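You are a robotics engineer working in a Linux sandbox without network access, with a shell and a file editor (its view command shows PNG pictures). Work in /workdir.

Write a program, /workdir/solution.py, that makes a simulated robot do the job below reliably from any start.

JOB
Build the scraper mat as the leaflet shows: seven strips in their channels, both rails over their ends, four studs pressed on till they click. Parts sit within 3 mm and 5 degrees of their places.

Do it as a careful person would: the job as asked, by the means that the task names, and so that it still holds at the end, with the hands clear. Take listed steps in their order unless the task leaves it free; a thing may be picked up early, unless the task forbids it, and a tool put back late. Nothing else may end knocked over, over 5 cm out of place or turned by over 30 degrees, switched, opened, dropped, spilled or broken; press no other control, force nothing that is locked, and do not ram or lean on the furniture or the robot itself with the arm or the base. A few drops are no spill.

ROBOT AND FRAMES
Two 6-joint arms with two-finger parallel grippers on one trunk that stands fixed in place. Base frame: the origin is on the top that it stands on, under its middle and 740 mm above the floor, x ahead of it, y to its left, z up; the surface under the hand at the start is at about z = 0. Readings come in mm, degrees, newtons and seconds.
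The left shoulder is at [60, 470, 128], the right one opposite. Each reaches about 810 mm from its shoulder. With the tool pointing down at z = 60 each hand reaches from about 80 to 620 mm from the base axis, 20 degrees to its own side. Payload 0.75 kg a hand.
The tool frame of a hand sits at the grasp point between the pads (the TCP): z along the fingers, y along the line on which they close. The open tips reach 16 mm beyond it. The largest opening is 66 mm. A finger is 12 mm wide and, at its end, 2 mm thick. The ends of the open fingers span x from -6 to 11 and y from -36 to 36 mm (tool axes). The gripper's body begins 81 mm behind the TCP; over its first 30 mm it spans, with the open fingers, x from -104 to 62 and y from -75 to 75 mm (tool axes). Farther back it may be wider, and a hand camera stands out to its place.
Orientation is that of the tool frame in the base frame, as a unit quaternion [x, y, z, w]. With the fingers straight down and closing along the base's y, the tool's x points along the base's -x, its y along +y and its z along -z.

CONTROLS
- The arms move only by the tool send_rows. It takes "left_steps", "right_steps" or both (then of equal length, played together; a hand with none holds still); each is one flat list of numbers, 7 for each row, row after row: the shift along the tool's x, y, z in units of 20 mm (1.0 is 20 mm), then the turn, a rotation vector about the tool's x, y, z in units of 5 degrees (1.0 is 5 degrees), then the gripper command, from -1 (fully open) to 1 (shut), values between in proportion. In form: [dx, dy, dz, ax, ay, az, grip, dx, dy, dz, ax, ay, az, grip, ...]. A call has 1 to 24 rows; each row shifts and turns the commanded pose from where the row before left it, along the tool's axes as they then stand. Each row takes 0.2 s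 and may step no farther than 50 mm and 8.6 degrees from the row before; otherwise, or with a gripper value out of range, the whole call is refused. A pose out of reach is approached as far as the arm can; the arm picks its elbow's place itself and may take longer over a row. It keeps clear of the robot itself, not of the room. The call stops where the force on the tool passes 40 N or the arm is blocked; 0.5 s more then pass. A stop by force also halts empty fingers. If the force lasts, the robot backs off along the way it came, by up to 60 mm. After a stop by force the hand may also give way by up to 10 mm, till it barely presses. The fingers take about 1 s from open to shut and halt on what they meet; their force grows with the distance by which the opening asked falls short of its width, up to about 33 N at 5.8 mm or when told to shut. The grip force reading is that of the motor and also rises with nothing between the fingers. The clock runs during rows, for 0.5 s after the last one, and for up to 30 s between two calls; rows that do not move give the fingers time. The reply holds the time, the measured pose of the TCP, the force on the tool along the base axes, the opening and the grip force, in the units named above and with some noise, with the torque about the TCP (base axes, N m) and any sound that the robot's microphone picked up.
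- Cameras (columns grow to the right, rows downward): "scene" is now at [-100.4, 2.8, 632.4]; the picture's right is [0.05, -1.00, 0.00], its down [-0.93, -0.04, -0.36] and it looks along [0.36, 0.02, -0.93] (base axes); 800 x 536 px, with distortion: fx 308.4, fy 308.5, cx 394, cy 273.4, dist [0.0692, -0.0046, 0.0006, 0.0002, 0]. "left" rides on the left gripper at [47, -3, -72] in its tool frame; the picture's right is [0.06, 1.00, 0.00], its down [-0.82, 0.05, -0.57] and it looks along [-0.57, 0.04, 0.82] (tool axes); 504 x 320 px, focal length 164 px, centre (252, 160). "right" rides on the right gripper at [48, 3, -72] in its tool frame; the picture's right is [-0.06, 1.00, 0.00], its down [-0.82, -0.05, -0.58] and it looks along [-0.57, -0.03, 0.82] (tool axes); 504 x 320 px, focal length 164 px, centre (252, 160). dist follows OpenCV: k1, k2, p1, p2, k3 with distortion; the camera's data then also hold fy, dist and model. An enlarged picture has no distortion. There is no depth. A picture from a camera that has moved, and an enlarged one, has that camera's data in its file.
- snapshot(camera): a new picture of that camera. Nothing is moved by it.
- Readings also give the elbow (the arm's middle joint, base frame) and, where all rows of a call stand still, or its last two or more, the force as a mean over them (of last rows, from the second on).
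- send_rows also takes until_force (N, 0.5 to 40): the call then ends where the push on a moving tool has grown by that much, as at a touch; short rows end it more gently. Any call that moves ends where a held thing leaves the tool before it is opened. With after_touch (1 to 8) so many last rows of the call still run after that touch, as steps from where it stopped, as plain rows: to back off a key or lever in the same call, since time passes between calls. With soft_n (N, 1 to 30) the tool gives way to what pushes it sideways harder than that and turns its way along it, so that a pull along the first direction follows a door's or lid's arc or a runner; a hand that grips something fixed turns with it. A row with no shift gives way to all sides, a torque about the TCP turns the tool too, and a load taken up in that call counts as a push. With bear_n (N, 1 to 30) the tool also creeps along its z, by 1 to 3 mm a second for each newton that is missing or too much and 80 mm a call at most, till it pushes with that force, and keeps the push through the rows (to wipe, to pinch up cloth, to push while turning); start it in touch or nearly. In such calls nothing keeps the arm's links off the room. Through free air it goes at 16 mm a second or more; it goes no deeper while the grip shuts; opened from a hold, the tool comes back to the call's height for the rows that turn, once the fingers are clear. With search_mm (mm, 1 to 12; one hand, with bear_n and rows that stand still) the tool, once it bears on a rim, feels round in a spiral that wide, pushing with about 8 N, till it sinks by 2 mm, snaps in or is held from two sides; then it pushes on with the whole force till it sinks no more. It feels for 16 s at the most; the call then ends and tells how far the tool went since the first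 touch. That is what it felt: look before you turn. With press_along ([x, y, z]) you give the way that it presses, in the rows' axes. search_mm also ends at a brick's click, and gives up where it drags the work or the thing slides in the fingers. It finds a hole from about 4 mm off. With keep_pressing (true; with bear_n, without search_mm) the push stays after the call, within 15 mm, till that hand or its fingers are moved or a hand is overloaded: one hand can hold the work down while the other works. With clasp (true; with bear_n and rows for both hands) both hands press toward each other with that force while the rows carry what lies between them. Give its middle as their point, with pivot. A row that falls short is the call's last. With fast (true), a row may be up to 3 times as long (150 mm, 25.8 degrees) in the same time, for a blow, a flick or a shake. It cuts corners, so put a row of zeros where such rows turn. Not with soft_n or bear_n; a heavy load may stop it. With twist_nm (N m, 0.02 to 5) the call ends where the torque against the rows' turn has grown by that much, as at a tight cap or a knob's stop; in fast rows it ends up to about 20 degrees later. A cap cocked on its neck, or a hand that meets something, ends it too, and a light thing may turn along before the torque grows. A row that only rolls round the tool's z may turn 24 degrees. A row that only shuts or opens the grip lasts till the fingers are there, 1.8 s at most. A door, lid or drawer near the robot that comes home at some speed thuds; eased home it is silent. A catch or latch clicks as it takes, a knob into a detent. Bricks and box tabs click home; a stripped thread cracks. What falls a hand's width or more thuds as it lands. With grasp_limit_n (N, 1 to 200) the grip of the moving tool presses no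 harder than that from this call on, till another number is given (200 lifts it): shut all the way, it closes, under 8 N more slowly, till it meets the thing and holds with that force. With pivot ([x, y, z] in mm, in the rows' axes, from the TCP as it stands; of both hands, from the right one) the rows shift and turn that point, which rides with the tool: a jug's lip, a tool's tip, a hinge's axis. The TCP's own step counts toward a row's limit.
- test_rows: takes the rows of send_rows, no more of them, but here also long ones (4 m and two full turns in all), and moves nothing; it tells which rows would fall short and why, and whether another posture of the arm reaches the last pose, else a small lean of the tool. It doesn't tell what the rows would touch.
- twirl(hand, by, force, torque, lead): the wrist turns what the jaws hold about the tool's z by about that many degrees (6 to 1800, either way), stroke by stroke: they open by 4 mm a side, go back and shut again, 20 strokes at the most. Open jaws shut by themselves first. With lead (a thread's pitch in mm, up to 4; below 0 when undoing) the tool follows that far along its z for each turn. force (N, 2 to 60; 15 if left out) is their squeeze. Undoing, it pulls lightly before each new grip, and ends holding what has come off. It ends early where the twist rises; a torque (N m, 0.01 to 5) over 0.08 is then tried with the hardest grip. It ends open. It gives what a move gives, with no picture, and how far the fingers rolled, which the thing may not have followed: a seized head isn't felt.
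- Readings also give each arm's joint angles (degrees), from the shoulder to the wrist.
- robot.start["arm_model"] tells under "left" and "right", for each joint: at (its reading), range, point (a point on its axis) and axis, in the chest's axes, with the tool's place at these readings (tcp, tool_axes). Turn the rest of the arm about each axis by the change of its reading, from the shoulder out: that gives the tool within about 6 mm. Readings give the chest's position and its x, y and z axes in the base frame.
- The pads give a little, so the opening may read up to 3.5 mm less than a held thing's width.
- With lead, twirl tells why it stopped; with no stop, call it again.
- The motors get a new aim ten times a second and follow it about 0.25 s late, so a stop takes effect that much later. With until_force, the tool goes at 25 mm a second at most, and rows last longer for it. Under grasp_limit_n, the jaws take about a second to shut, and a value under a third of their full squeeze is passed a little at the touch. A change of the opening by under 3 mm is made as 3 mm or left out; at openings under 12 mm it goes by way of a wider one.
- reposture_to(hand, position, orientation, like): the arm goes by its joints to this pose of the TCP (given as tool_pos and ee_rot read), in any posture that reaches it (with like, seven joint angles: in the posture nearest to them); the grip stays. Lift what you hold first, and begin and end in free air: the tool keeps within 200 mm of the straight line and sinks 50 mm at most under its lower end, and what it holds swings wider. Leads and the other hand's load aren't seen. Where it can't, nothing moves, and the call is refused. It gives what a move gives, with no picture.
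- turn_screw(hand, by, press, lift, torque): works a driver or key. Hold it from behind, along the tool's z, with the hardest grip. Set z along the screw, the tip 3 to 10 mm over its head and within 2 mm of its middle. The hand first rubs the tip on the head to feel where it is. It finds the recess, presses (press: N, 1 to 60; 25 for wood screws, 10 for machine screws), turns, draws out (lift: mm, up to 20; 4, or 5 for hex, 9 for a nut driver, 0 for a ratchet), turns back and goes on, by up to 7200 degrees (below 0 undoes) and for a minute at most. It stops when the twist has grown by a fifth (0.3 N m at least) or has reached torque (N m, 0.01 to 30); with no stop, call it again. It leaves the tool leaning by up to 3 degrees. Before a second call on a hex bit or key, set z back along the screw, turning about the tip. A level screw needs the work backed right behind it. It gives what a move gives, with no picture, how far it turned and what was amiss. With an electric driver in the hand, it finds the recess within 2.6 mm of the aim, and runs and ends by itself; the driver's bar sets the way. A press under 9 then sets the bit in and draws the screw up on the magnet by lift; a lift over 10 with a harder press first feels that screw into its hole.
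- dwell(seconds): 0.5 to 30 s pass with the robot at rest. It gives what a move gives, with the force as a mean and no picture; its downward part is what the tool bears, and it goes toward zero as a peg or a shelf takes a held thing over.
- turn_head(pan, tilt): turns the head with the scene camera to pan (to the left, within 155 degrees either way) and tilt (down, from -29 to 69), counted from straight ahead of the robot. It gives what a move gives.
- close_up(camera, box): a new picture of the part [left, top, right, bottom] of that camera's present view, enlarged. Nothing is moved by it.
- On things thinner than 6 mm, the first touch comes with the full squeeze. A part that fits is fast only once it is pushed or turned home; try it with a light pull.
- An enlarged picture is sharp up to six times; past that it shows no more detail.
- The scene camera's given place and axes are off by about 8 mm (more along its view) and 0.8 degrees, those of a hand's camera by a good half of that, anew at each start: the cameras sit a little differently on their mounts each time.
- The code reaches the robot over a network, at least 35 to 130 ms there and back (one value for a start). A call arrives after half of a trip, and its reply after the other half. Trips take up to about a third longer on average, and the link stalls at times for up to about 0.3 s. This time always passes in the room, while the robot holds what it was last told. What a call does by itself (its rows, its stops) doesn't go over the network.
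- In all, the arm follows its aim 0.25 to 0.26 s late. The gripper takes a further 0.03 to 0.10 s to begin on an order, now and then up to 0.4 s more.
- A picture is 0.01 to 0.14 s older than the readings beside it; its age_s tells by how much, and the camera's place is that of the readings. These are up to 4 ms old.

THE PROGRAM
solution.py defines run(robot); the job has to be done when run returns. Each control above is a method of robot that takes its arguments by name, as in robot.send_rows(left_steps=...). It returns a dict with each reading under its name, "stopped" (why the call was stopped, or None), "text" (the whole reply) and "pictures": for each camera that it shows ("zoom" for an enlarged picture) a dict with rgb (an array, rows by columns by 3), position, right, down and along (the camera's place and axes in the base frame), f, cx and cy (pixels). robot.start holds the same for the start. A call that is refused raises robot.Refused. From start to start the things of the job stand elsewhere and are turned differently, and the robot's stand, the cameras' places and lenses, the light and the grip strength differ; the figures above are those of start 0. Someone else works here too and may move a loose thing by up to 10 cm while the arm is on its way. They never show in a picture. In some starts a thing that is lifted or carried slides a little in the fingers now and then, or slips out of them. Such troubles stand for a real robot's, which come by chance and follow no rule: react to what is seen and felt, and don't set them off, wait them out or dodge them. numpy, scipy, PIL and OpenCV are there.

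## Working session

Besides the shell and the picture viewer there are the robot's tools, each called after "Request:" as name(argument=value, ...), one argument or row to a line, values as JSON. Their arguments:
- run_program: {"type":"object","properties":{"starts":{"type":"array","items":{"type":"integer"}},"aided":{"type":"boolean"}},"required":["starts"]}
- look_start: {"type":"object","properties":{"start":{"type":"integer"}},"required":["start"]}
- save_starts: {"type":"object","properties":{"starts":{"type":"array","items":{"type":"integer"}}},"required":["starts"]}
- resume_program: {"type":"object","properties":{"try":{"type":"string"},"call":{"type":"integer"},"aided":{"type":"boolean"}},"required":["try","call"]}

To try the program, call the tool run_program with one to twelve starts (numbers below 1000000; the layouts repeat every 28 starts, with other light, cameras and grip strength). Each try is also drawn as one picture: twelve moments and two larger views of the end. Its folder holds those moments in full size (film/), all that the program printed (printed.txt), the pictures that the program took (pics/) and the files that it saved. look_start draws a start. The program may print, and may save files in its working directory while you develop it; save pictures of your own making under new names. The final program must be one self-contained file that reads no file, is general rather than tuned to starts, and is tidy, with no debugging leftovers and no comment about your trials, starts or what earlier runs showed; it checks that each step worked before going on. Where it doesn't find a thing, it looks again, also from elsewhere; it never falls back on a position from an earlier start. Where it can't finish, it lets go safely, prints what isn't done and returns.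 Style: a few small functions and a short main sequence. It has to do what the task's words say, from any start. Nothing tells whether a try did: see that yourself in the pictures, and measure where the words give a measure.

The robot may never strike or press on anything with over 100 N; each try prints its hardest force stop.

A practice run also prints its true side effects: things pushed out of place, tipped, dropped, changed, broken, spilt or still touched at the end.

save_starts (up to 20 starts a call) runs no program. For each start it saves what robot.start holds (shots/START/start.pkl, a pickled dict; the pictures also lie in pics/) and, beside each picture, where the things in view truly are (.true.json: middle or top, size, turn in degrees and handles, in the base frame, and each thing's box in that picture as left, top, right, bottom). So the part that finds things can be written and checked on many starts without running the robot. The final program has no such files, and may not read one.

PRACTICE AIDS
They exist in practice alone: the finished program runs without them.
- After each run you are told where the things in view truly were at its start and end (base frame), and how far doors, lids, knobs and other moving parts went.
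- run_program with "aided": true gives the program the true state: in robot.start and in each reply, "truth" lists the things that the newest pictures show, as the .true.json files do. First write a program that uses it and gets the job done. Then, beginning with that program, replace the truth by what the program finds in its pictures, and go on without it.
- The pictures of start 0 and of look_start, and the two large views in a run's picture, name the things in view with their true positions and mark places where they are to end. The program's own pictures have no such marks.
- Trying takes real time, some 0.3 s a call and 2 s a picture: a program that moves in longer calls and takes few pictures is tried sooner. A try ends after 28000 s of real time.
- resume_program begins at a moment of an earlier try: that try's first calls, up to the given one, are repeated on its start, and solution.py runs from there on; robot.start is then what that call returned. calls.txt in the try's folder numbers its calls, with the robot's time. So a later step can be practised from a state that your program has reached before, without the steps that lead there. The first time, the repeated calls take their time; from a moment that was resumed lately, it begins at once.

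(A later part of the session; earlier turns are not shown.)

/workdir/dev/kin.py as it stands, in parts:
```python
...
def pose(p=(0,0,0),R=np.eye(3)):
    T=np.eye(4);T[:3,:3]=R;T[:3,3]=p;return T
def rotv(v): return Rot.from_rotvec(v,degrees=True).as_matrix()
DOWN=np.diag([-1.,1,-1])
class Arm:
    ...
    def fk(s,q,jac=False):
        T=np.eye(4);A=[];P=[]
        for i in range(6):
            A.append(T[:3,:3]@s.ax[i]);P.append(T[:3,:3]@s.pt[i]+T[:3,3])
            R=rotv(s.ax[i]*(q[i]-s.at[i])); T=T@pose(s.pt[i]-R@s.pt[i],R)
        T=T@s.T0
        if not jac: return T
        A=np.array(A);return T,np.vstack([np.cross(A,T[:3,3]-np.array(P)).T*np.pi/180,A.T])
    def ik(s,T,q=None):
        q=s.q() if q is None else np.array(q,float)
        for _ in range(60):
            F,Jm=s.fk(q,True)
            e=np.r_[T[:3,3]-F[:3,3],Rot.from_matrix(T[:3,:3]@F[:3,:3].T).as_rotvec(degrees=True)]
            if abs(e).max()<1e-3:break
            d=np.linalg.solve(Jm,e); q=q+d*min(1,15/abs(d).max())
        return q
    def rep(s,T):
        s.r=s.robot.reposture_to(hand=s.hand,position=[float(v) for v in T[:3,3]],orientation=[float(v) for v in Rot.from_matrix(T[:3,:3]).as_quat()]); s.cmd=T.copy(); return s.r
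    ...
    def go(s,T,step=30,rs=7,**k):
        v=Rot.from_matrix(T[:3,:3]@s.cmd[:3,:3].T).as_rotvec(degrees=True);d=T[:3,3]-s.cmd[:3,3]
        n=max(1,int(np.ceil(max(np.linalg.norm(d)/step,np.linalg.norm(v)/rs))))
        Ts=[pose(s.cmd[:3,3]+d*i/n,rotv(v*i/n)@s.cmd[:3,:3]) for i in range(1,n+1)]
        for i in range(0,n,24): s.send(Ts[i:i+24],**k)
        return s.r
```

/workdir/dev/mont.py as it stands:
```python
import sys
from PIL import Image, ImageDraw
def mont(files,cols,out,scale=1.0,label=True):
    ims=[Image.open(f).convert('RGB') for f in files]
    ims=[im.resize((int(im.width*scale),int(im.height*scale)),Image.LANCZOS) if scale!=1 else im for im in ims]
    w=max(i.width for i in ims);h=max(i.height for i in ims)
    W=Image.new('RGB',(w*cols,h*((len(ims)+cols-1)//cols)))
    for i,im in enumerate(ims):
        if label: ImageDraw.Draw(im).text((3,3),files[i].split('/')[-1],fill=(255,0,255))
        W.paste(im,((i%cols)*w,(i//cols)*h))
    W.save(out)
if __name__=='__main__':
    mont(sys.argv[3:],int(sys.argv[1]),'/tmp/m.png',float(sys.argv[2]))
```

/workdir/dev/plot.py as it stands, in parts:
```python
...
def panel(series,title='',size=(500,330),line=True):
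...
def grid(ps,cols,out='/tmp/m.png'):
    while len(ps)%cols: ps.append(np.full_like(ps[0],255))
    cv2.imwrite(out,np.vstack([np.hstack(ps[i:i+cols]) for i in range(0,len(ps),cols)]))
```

Request:
run_program(
  starts=[0],
  aided=true,
)

```text
start 0: the program ran to its end; ended at 45 s after 56 calls; force stops 0; side effects: none; picture: runs/007_start0/film.png
truly, at the start (base frame, mm): grey felt strip middle [260.0, -206.0, 11.0], turned -95.0 degrees; black brush strip middle [333.0, 242.0, 11.0], turned -92.0 degrees; red felt strip middle [254.0, 373.0, 11.0], turned -91.0 degrees; green felt strip middle [249.0, -296.0, 11.0], turned -86.0 degrees; red felt strip middle [189.0, -147.0, 11.0], turned 95.0 degrees; black brush strip middle [290.0, 415.0, 11.0], turned -90.0 degrees; grey felt strip middle [393.0, 316.0, 11.0], turned 95.0 degrees; locking rail middle [402.0, 476.0, 4.0], turned 1.0 degrees; locking rail middle [318.0, -382.0, 4.0], turned 179.0 degrees; yellow press stud middle [447.0, -157.0, 6.0], turned -105.0 degrees; yellow press stud middle [511.0, -267.0, 6.0], turned -166.0 degrees; yellow press stud middle [-4.0, -198.0, 6.0], turned 75.0 degrees; yellow press stud middle [453.0, -252.0, 6.0], turned -100.0 degrees; rubber mat bed middle [295.0, 50.0, 14.0], turned -90.0 degrees; leaflet middle [579.0, 50.0, 133.0], turned -90.0 degrees
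truly, at the end (base frame, mm): grey felt strip middle [260.0, -206.0, 11.0], turned -95.0 degrees; black brush strip middle [333.0, 242.0, 11.0], turned -92.0 degrees; red felt strip middle [254.0, 373.0, 11.0], turned -91.0 degrees; green felt strip middle [249.0, -296.0, 11.0], turned -86.0 degrees; red felt strip middle [189.0, -147.0, 11.0], turned 95.0 degrees; black brush strip middle [290.0, 415.0, 11.0], turned -90.0 degrees; grey felt strip middle [393.0, 316.0, 11.0], turned 95.0 degrees; locking rail middle [402.0, 476.0, 4.0], turned 1.0 degrees; locking rail middle [318.0, -382.0, 4.0], turned 179.0 degrees; yellow press stud middle [447.0, -157.0, 6.0], turned -105.0 degrees; yellow press stud middle [511.0, -267.0, 6.0], turned -166.0 degrees; yellow press stud middle [-4.0, -198.0, 6.0], turned 75.0 degrees; yellow press stud middle [453.0, -252.0, 6.0], turned -100.0 degrees; rubber mat bed middle [295.0, 50.0, 14.0], turned -90.0 degrees
```

```bash
cd /workdir; d=$(ls -d runs/*/ | tail -1); ls $d/pics/*.png | xargs -n1 basename | tr '\n' ' '; python3 dev/mont.py 4 1 $(ls $d/pics/*.png | tail -n 15)
```

```text
000_left.png 000_right.png 000_scene.png 003_scene.png 004_zoom.png 005_zoom.png 006_zoom.png 007_zoom.png 008_zoom.png 016_right.png 017_zoom.png 018_zoom.png 025_right.png 026_zoom.png 033_right.png 034_zoom.png 043_right.png 044_zoom.png 051_right.png 052_zoom.png 053_zoom.png 061_right.png 062_zoom.png 063_zoom.png 
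```

View /tmp/m.png

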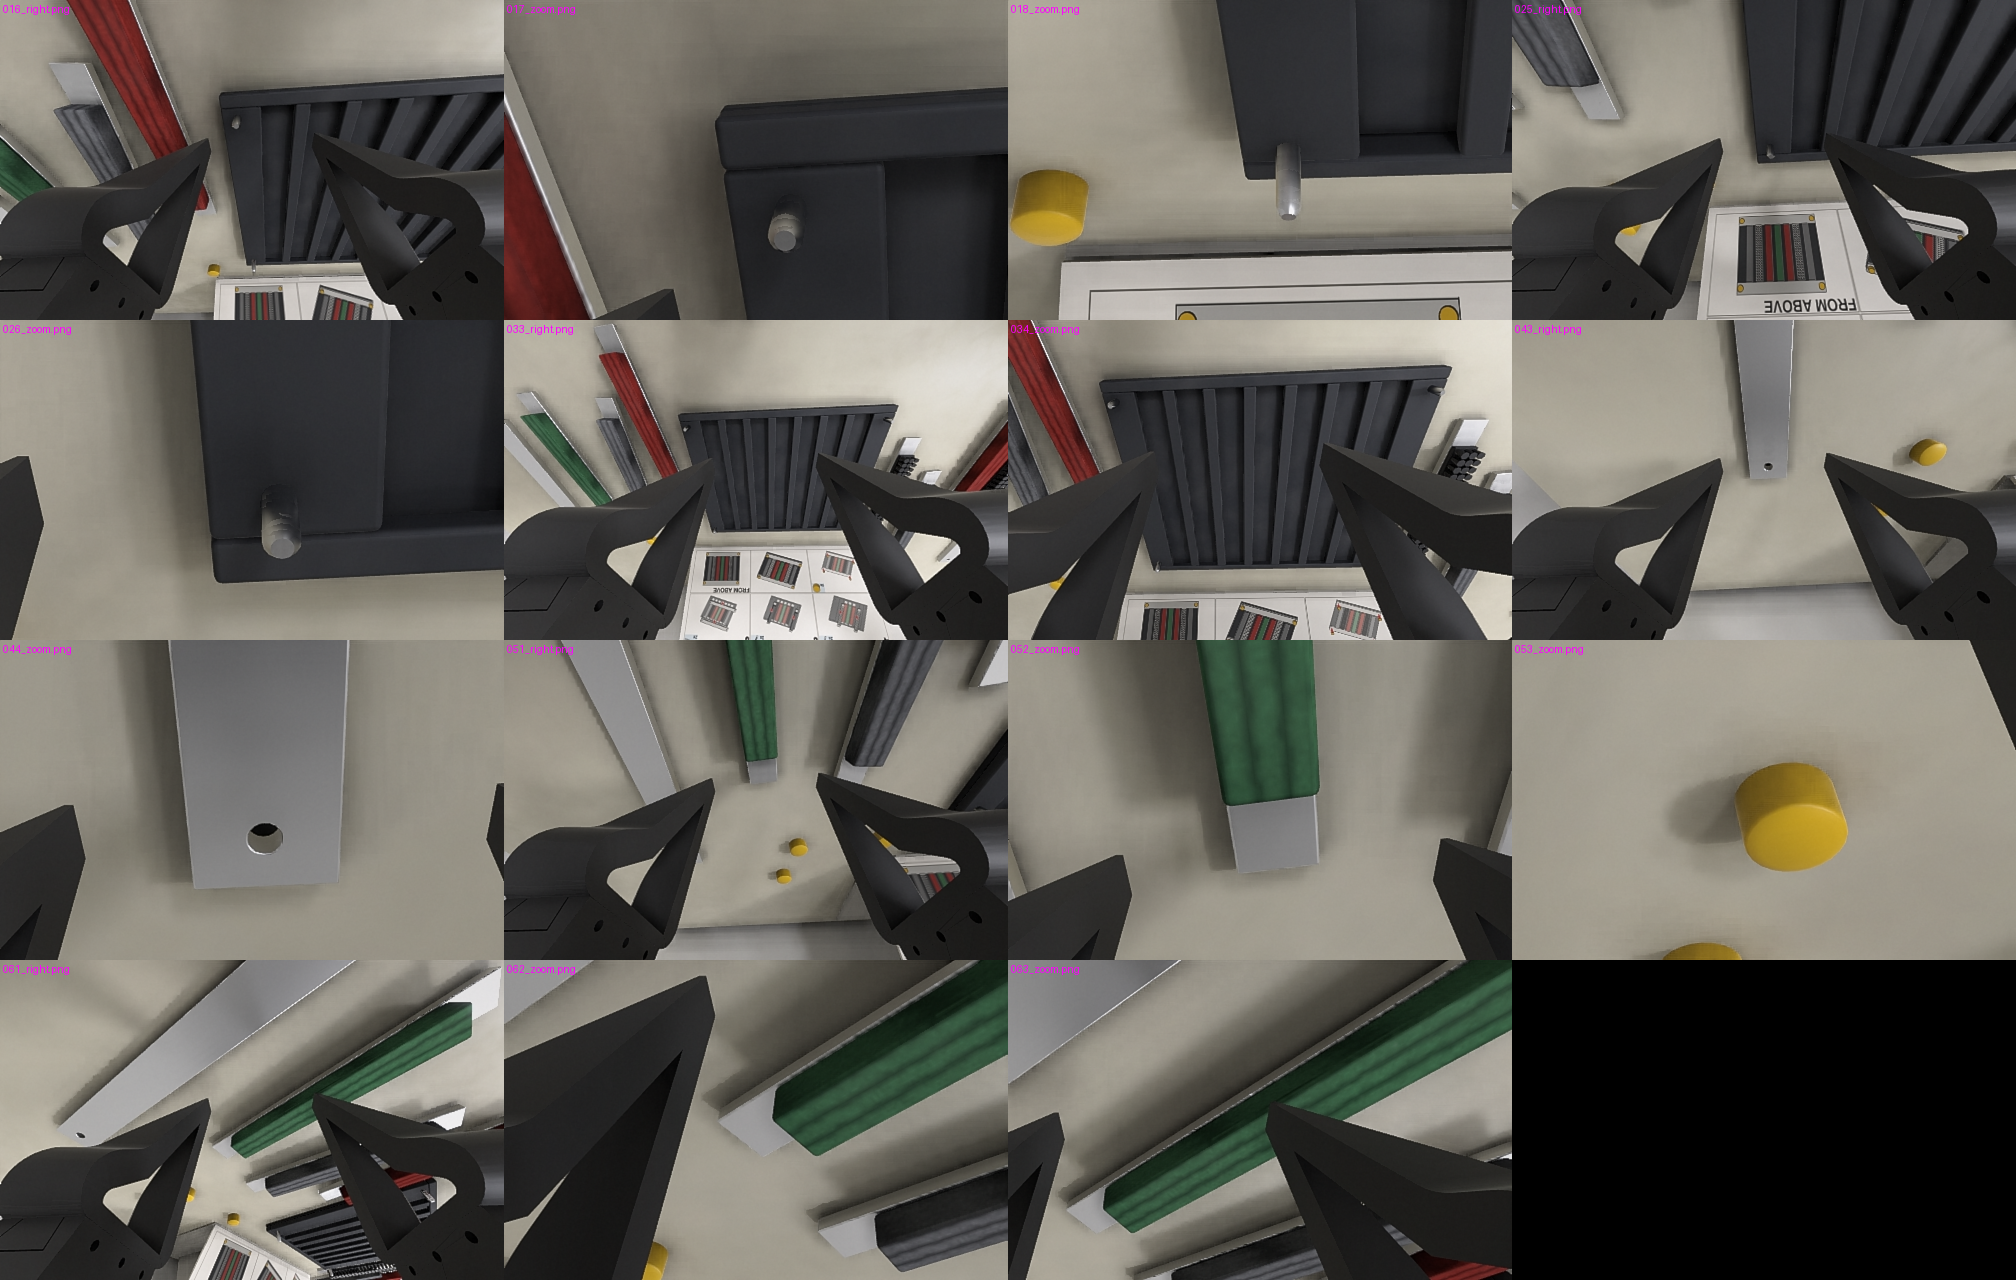

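```bash
cd /workdir; python3 - <<'E'
import cv2,numpy as np
ims=[cv2.imread(f'runs/007_start0/pics/00{i}_zoom.png') for i in (8,7,6,5)]
W=np.vstack([np.hstack(ims[:2]),np.hstack(ims[2:])])
W=(255*(W/255.)**0.6).astype(np.uint8)
cv2.imwrite('/tmp/m.png',W)
E
```

```text
(no output)
```

View /tmp/m.png

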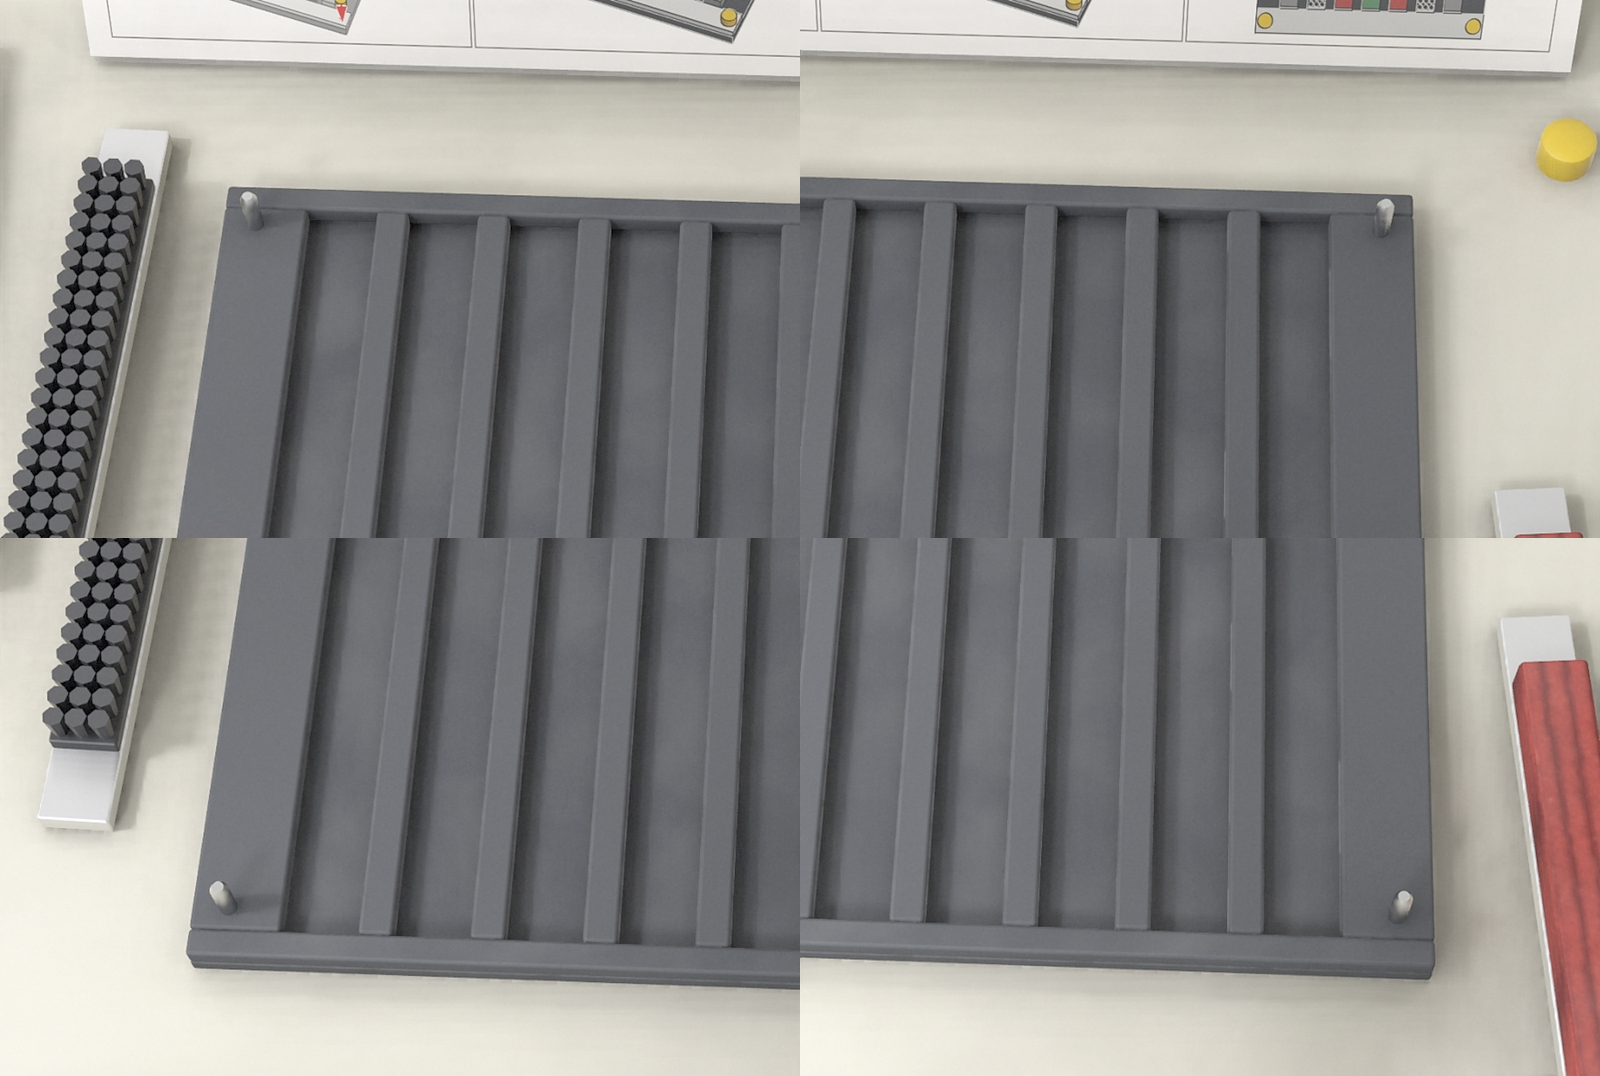

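```bash
cd /workdir; cat > dev/vis.py <<'E'
import numpy as np, cv2, json
from scipy.spatial.transform import Rotation as Rot
from scipy.optimize import least_squares
from scipy import ndimage as ndi
np.set_printoptions(precision=2,suppress=True,linewidth=200)
def load(path):
    d=json.load(open(path+'.json')); d={k:(np.array(v) if isinstance(v,list) else v) for k,v in d.items()}
    d['rgb']=cv2.imread(path+'.png')[:,:,::-1].copy(); return d
def camT(p):
    T=np.eye(4);T[:3,:3]=Rot.from_matrix(np.array([p['right'],p['down'],p['along']]).T).as_matrix();T[:3,3]=p['position'];return T
def vec2T(v):
    T=np.eye(4);T[:3,:3]=Rot.from_rotvec(v[3:6],degrees=True).as_matrix();T[:3,3]=v[:3];return T
def proj(p,T,P):
    c=(np.asarray(P,float)-T[:3,3])@T[:3,:3]
    return np.stack([p['cx']+p['f']*c[...,0]/c[...,2],p['cy']+p['f']*c[...,1]/c[...,2]],-1)
def back(p,T,uv,z):
    uv=np.asarray(uv,float);d=np.stack([(uv[...,0]-p['cx'])/p['f'],(uv[...,1]-p['cy'])/p['f'],np.ones(uv.shape[:-1])],-1)@T[:3,:3].T
    return T[:3,3]+d*((z-T[2,3])/d[...,2])[...,None]
def rect(p,T,xs,ys,z):
    X,Y=np.meshgrid(xs,ys,indexing='ij');uv=proj(p,T,np.stack([X,Y,np.full_like(X,z)],-1)).astype(np.float32)
    return cv2.remap(p['rgb'],uv[...,0],uv[...,1],cv2.INTER_CUBIC)
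E
python3 - <<'E'
import sys;sys.path.insert(0,'dev')
from vis import *; from plot import *
P={i:load(f'runs/007_start0/pics/{i:03d}_zoom') for i in (4,5,6,7,8,17,18,26,34,44,52)}
T0=camT(P[8]);T0[:3,3]-=[295,50,0]
def res(v):
    T=T0@vec2T(v);h,px,py=v[6:9]
    obs=[(8,[125,150,h],(229,187)),(7,[125,-150,h],(612,196)),(6,[-125,150,h],(186,413)),(5,[-125,-150,h],(635,424)),(6,[-125,150,0],(192,429)),(5,[-125,-150,0],(631,441)),
     (8,[px,py,27],(248,197)),(7,[px,-py,27],(586,204)),(6,[-px,py,27],(217,349)),(5,[-px,-py,27],(605,359))]
    return np.concatenate([proj(P[i],T,X)-uv for i,X,uv in obs])
s=least_squares(res,[0]*6+[10,110,138]);print(s.x,s.fun)
T=T0@vec2T(s.x);h=s.x[6]
ys=np.arange(160,-160,-0.1)
prof=[]
for i in (6,5):
    r=rect(P[i],T,np.arange(-90,-40,1.),ys,h).mean((0,2)); prof.append((ys,np.where(r>0,np.minimum(r,90),np.nan)))
grid([panel([(a[:1700],b[:1700]) for a,b in prof],size=(1700,300)),panel([(a[1500:],b[1500:]) for a,b in prof],size=(1700,300))],1)
for a,b in prof:
    g=ndi.gaussian_filter1d(np.nan_to_num(b),3,order=1)
    k=[i for i in range(5,len(g)-5) if abs(g[i])==abs(g[i-5:i+6]).max() and abs(g[i])>0.35]
    print([(round(float(a[i]),1),'+' if g[i]>0 else '-') for i in k])
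print(T)
np.save('/tmp/Tscene.npy',T)
E
```

```text
[ -5.27   4.45  -8.27   0.97   0.01   0.48  12.59 109.04 138.44] [ 0.17  0.41 -0.45 -0.21 -1.61 -0.24  1.25  1.19  1.88 -0.12 -1.05 -0.11  0.16 -0.28 -0.31 -0.21 -0.26 -0.05  0.18 -0.4 ]
[(149.6, '-'), (121.4, '-'), (119.2, '-'), (115.2, '+'), (112.0, '+'), (95.5, '+'), (94.5, '-'), (85.4, '-'), (83.5, '-'), (79.6, '+'), (76.3, '+'), (59.6, '+'), (58.5, '-'), (49.4, '-'), (47.7, '-'), (43.9, '+'), (40.5, '+'), (23.6, '+'), (22.5, '-'), (13.4, '-'), (12.0, '-'), (8.1, '+'), (4.6, '+'), (-12.4, '+'), (-13.5, '-'), (-22.5, '-'), (-23.8, '-'), (-27.5, '+'), (-31.3, '+'), (-44.0, '-')]
[(57.6, '+'), (56.4, '+'), (55.2, '+'), (49.5, '-'), (47.8, '-'), (44.0, '+'), (40.6, '+'), (23.7, '+'), (22.6, '-'), (13.5, '-'), (12.0, '-'), (8.2, '+'), (4.6, '+'), (-12.3, '+'), (-13.4, '-'), (-22.5, '-'), (-23.7, '-'), (-27.4, '+'), (-31.2, '+'), (-48.2, '+'), (-49.5, '-'), (-58.5, '-'), (-59.5, '-'), (-60.7, '+'), (-63.2, '+'), (-67.4, '+'), (-83.9, '+'), (-85.6, '-'), (-95.4, '-'), (-98.9, '+'), (-104.0, '+'), (-119.6, '+'), (-121.5, '-'), (-148.9, '-'), (-149.8, '+'), (-153.5, '+'), (-155.0, '+')]
[[   0.04   -0.93    0.38 -402.79]
 [  -1.     -0.04    0.02  -42.17]
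 [  -0.     -0.38   -0.93  638.5 ]
 [   0.      0.      0.      1.  ]]
```

View /tmp/m.png

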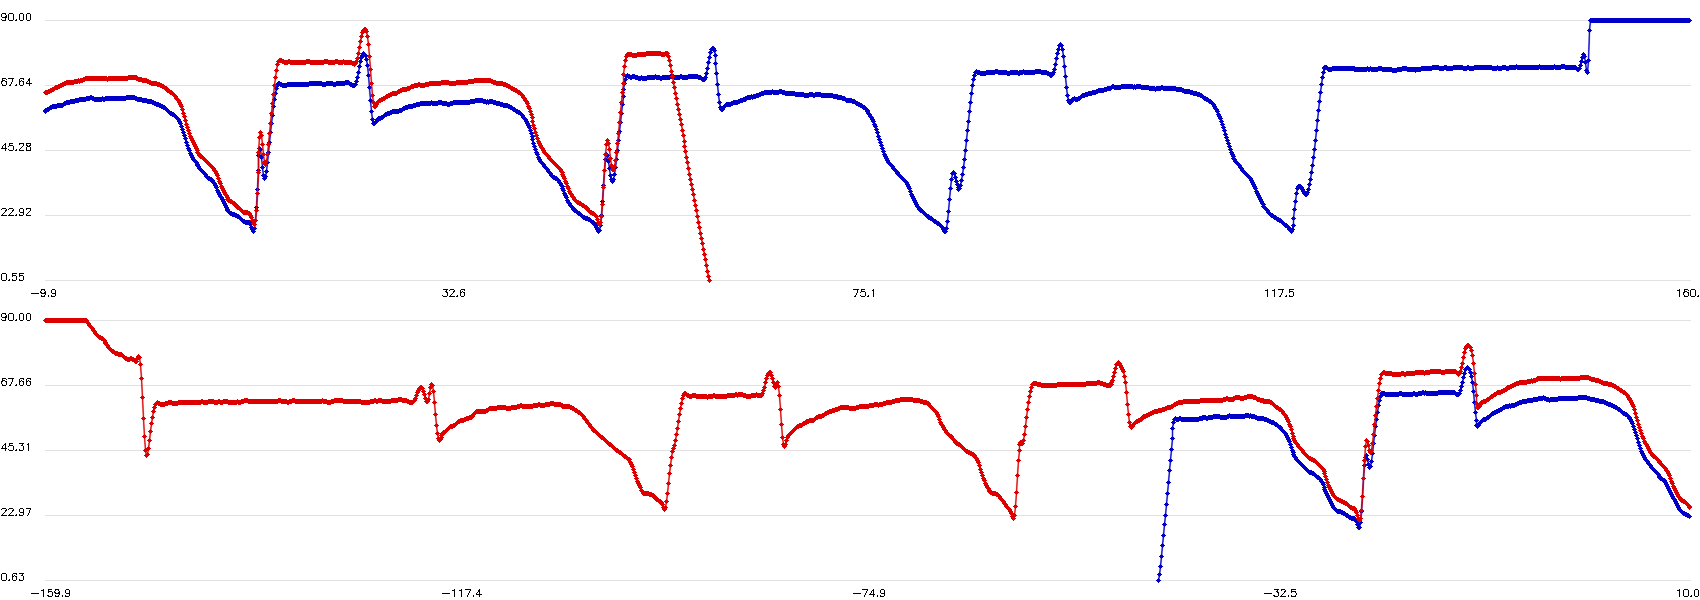

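```bash
cd /workdir; cat >> dev/vis.py <<'E'
def seg(a,b,step=4):
    a,b=np.array(a,float),np.array(b,float);n=max(2,int(np.linalg.norm(b-a)/step));t=(np.arange(n)+.5)/n
    return np.hstack([a+t[:,None]*(b-a),np.tile((b-a)/np.linalg.norm(b-a),(n,1))])
def find_edges(p,T,E,r):
    uv=proj(p,T,E[:,:3]);d=proj(p,T,E[:,:3]+E[:,3:]*.1)-uv;d/=np.linalg.norm(d,axis=1)[:,None];n=d[:,::-1]*[1,-1]
    H,W=p['rgb'].shape[:2];ok=(uv[:,0]>3)&(uv[:,0]<W-4)&(uv[:,1]>3)&(uv[:,1]<H-4)&((E[:,:3]-T[:3,3])@T[:3,2]>10)
    s=np.arange(-r-1,r+1.01,.5);img=np.log(p['rgb'].mean(2).astype(np.float32)+10)
    pr=0
    for t in(-2,-1,0,1,2):
        q=(uv[:,None]+n[:,None]*s[:,None]+d[:,None]*t).astype(np.float32);pr=pr+cv2.remap(img,q[...,0],q[...,1],cv2.INTER_LINEAR,borderMode=cv2.BORDER_REPLICATE)/5
    g=abs(ndi.gaussian_filter1d(pr,1.5,order=1,axis=1))*2;k=g[:,2:-2].argmax(1)+2;i=np.arange(len(k))
    a,b,c=g[i,k-1],g[i,k],g[i,k+1];ok&=(b>=a)&(b>=c)&(b>.02);off=s[k]+.25*(a-c)/np.minimum(a-2*b+c,-1e-9)
    return ok,uv+n*np.where(ok,off,0)[:,None],n
def fit(fun,v,rs=(8,5,3,2,2),prior=None):
    v=np.array(v,float)
    for r in rs:
        obs=[find_edges(p,T,E,r) for p,T,E in fun(v)]
        def res(v): return np.concatenate([((proj(p,T,E[:,:3])-uv)*n).sum(1)[ok] for (p,T,E),(ok,uv,n) in zip(fun(v),obs)]+([prior(v)] if prior else []))
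        s=least_squares(res,v,loss='cauchy',f_scale=r/4,x_scale='jac');v=s.x
    return v,s
def draw(p,T,E,k=2,col=(255,0,255),im=None,gam=.7):
    if im is None: im=cv2.resize((255*(p['rgb'][:,:,::-1]/255.)**gam).astype(np.uint8),None,fx=k,fy=k,interpolation=cv2.INTER_CUBIC)
    ok=(E[:,:3]-T[:3,3])@T[:3,2]>10
    for u,v in proj(p,T,E[ok,:3]):
        if abs(u)<5000 and abs(v)<5000: cv2.circle(im,(int(round(((u+.5)*k-.5)*16)),int(round(((v+.5)*k-.5)*16))),14,col,-1,cv2.LINE_AA,4)
    return im
def circ(c,r,n=24):
    a=np.arange(n)*2*np.pi/n;return np.c_[c[0]+r*np.cos(a),c[1]+r*np.sin(a),np.full(n,c[2]),-np.sin(a),np.cos(a),np.zeros(n)]
def box(x,y,z,step=4): return np.vstack([seg([-x,-y,z],[x,-y,z],step),seg([x,-y,z],[x,y,z],step),seg([x,y,z],[-x,y,z],step),seg([-x,y,z],[-x,-y,z],step)])
E
python3 - <<'E'
import sys;sys.path.insert(0,'dev')
from vis import *
L=lambda n:load('runs/007_start0/pics/'+n)
def bed(h=12,w=12.5,l=115.5,step=4):
    return np.vstack([box(125,150,h,step)]+[seg([-l,36*k+s*w,h],[l,36*k+s*w,h],step) for k in range(-3,4) for s in(-1,1)]+[seg([s*l,36*k-w,h],[s*l,36*k+w,h],step) for k in range(-3,4) for s in(-1,1)])
p=L('016_right');T0=camT(p);T0[:3,3]-=[295,50,0]
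z1,z2=L('017_zoom'),L('018_zoom')
def res(v):
    T=T0@vec2T(v)
    obs=[(z1,[-125,-150,12],(716-504,119)),(z1,[-109,-138,27],(785-504,241)),(z2,[109,-138,27],(1288-1008,216)),(z2,[125,-150,12],(1245-1008,179)),(z1,[-115.5,-120.5,12],(885-504,165))]
    return np.r_[np.concatenate([proj(p,T,X)-uv for p,X,uv in obs]),v*.01]
s=least_squares(res,np.zeros(6));print(s.x,s.fun)
T=T0@vec2T(s.x)
pins=np.vstack([circ([a*109,-138,z],r,12) for a in(-1,1) for z,r in((27,2),(12,3))])
E=np.vstack([bed(step=2),pins,box(125,150,0,2),seg([115.5,-120.5,6],[115.5,-95.5,6],2)])
ims=[draw(q,T,E) for q in(z1,z2,p)]
# rail hole
p=L('044_zoom');T0=camT(p)
def res(v):
    T=T0@vec2T(np.r_[0,0,0,v[:3]]);M=vec2T(np.r_[v[3:6],0,0,v[6]]);X=lambda P:M[:3,:3]@P+M[:3,3]
    return np.r_[proj(p,T,X([150,-16,8]))-[194,248],proj(p,T,X([150,16,8]))-[339,243],proj(p,T,X([v[7],-16,8]))[0:2]-[169,0],proj(p,T,X([v[8],16,8]))-[349,0],v[:3]*.3]
s=least_squares(res,[0,0,0,318,-382,0,0,100,100]);v=s.x;print(v,s.fun)
T=np.linalg.inv(vec2T(np.r_[v[3:6],0,0,v[6]]))@T0@vec2T(np.r_[0,0,0,v[:3]])
f=lambda w:[(p,T,circ([w[0],w[1],8],w[2]))]
w,_=fit(f,[138,0,3.7]);print('hole',w)
ims.append(draw(p,T,np.vstack([f(w)[0][2],box(150,16,8,2)])))
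cv2.imwrite('/tmp/m.png',np.vstack([np.hstack(ims[:2]),np.hstack(ims[2:])]))
E
```

```text
[-6.5  -3.54 -7.02  1.06 -0.68 -0.37] [-1.96  1.35  0.23 -2.72 -0.11  0.26  0.08 -0.41  1.81  1.61 -0.07 -0.04 -0.07  0.01 -0.01 -0.  ]
[   1.37    0.22    0.15  322.91 -377.24   -6.94   -0.83   97.54   98.84] [ 0.12 -0.03 -0.11  0.02 -0.1   0.01  0.09  0.    0.41  0.07  0.04]
hole [138.13  -0.06   3.59]
```

View /tmp/m.png

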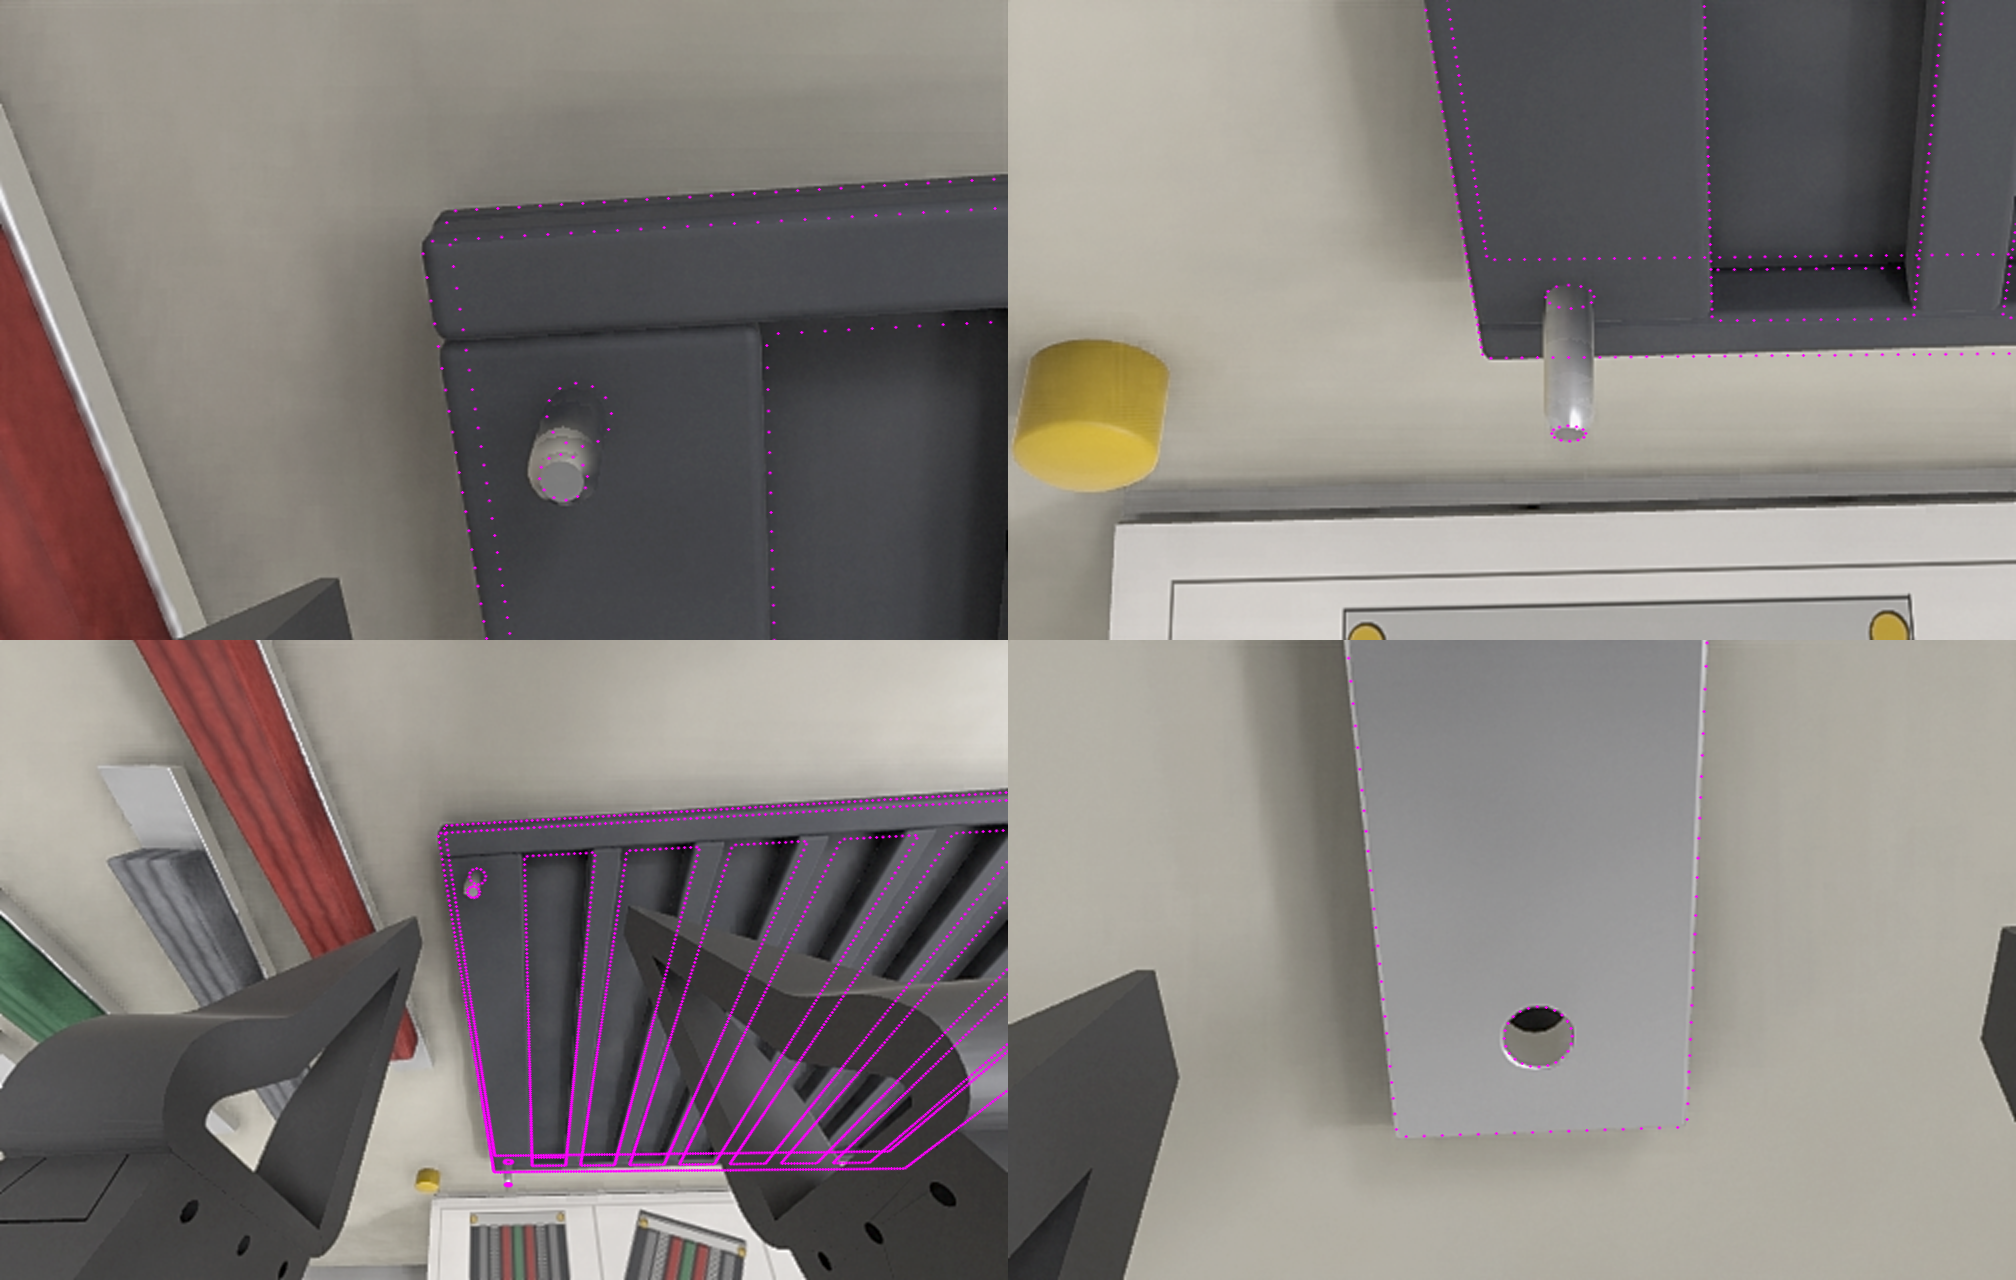

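```bash
cd /workdir
python3 - <<'E'
import sys;sys.path.insert(0,'dev')
from vis import *
L=lambda n:load('runs/007_start0/pics/'+n)
# scene: red strip and brush from run 003/007 ; hand: green strip
p1,p2,p3=L('061_right'),L('062_zoom'),L('063_zoom');z=L('052_zoom');p0=L('051_right')
M=vec2T([249,-296,0,0,0,4])
Ta=np.linalg.inv(M)@camT(p1);Tb=np.linalg.inv(M)@camT(z)
def res(v):
    A=Ta@vec2T(v[:6]);B=Tb@vec2T(v[6:12]);a,b,t=v[12:15]
    obs=[(z,B,[115,-12,t],(1238-1008,873-640)),(z,B,[115,12,t],(1319-1008,863-640)),(z,B,[b,-a,22],(1225-1008,806-640)),(z,B,[b,a,22],(1320-1008,795-640)),
     (p2,A,[115,-12,t],(720-504,1121-960)),(p2,A,[115,12,t],(765-504,1157-960)),(p2,A,[b,-a,22],(772-504,1119-960)),(p2,A,[b,a,22],(816-504,1157-960)),(p2,A,[b,-a,t],(775-504,1088-960)),
     (p1,A,[-b,a,22],(472,1036-960)),(p1,A,[-b,-a,t],(461,1001-960)),(p1,A,[-115,-12,t],(499,968-960))]
    return np.r_[np.concatenate([proj(p,T,X)-uv for p,T,X,uv in obs]),v[:12]*np.tile([.03,.03,.03,.4,.4,.4],2)]
s=least_squares(res,np.r_[np.zeros(12),11,90,6],loss='soft_l1');v=s.x;print(v,s.fun)
A=Ta@vec2T(v[:6]);B=Tb@vec2T(v[6:12])
a,b,t=v[12:15]
E=np.vstack([box(115,12,t,3),box(115,12,0,3),box(b,a,22,3),box(b,a,t,3)])
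ims=[draw(q,T,E) for q,T in((z,B),(p2,A),(p1,A))]
T=np.load('/tmp/Tscene.npy');q=L('004_zoom');T=np.linalg.inv(vec2T([333-295,242-50,0,0,0,-2]))@T
im=draw(q,T,E,k=3);ims.append(im[200:840,0:1008] if 0 else cv2.resize(im[0:1280,0:2016],(1008,640)))
cv2.imwrite('/tmp/m.png',np.vstack([np.hstack(ims[:2]),np.hstack(ims[2:])]))
E
```

```text
[-11.57  -2.69  -8.35  -0.34   2.37   0.8   -6.43   4.9   -8.21   3.46   0.95   0.07  11.25  90.5    8.03] [ -0.93  -0.44   1.07   0.11   0.33   0.33  -0.38  -0.07  -0.67  -0.29   0.62   0.06  -0.25  -0.39   0.9    0.    -0.32   0.55   0.39   0.07 -11.6   -0.23   0.58   0.38  -0.35  -0.08  -0.25  -0.13
   0.95   0.32  -0.19   0.15  -0.25   1.38   0.38   0.03]
```

View /tmp/m.png

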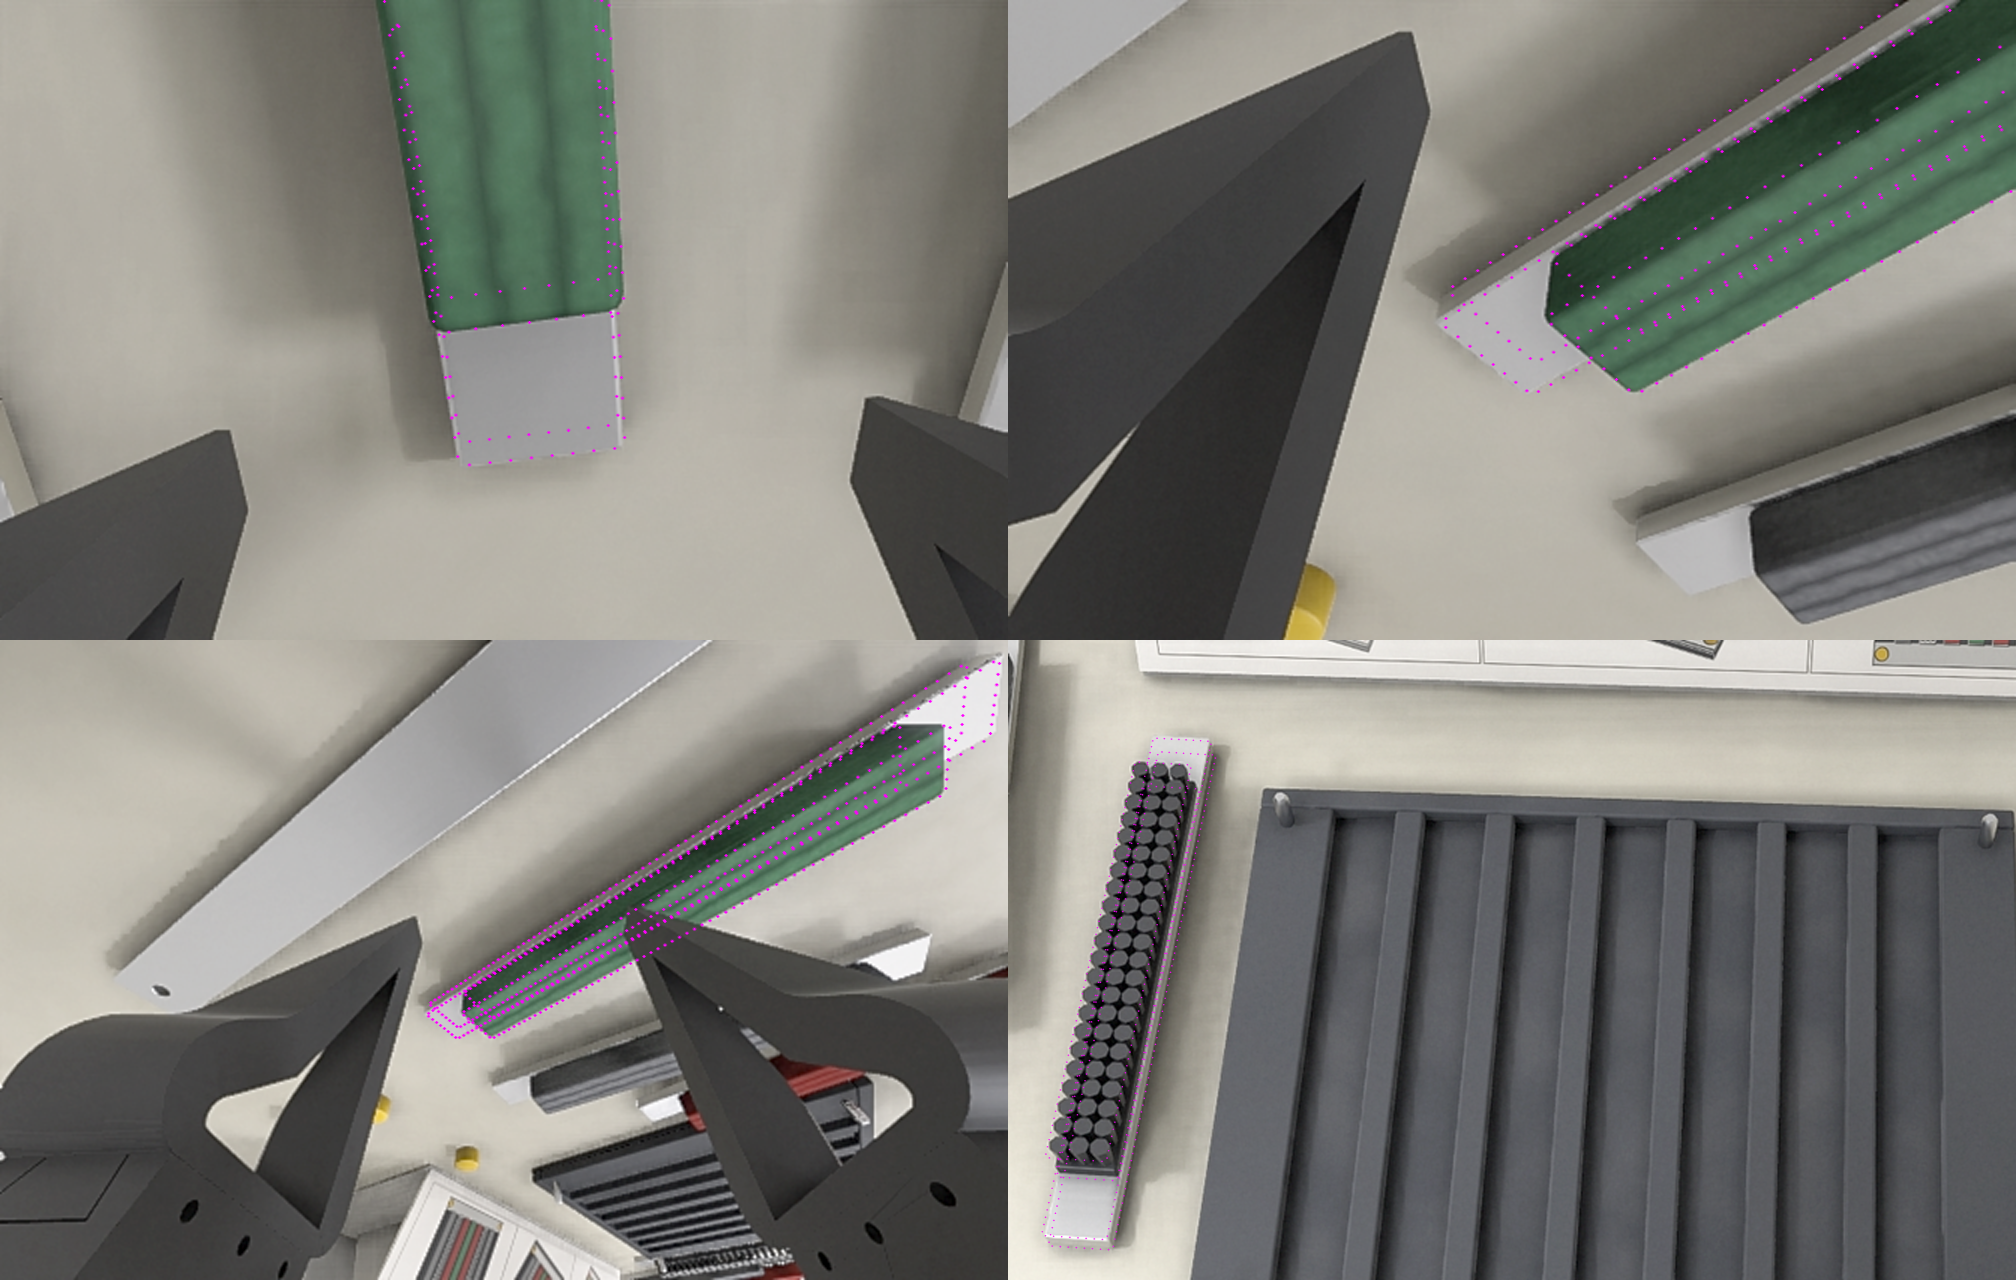

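```bash
cd /workdir
cat > dev/e3.py <<'E'
def run(robot):
    L,R=Arm(robot,'left'),Arm(robot,'right')
    D={'start':{k:v for k,v in robot.start.items() if k!='pictures'},'hand':[]}
    def strip(r): return {k:v for k,v in r.items() if k not in('text','truth')}
    L.rep(pose([300,470,300],DOWN)); R.rep(pose([300,-470,300],DOWN))
    robot.turn_head(pan=0,tilt=60)
    r=robot.snapshot(camera='scene');p=r['pictures']['scene'];D['scene']=p;D['truth']=r.get('truth')
    def zoomat(P,mag):
        d=np.array(P)-p['position']; z=d@p['along']
        u,v=p['cx']+p['f']*(d@p['right'])/z, p['cy']+p['f']*(d@p['down'])/z
        H,W=p['rgb'].shape[:2]; w,h=W/mag/2,H/mag/2
        u=np.clip(u,w,W-w);v=np.clip(v,h,H-h)
        return robot.close_up(camera='scene',box=[int(u-w),int(v-h),int(u+w),int(v+h)])['pictures']['zoom']
    k=350/p['f']
    D['zooms']=[zoomat([320,50,0],3*k)]+[zoomat([x,y,0],2.8*k) for x,y in((370,450),(420,-380),(120,-200))]
    for A,s in((L,1),(R,-1)):
        def shot(tag):
            r=robot.snapshot(camera=A.hand);D['hand'].append((A.hand,tag,A.cmd.copy(),strip(r)))
        for x,y,z,yaw in [(330,420,120,0),(400,330,80,0),(330,250,80,0),(330,130,80,0),(330,30,80,0),(230,30,80,0),(230,60,80,s*-90),(400,100,80,s*-90),(330,130,160,0),(220,200,80,s*-40),(450,400,80,s*30),(330,500,80,0)]:
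            A.go(pose([x,y*s+(30 if y<200 else 0),z+10],rotv([0,0,yaw])@DOWN));shot('pose')
            if (x,y,z)==(330,130,80):
                q=A.ik(A.cmd)
                for sg in(1,-1):
                    A.go(A.fk(q+sg*np.array([2,-4,3,3,3,4])));A.go(A.fk(q));shot('hyst')
        A.go(pose([300,470*s,300],DOWN))
    pickle.dump(D,open('data.pkl','wb'))
E
cat dev/kin.py dev/e3.py > solution.py
```

```text
(no output)
```

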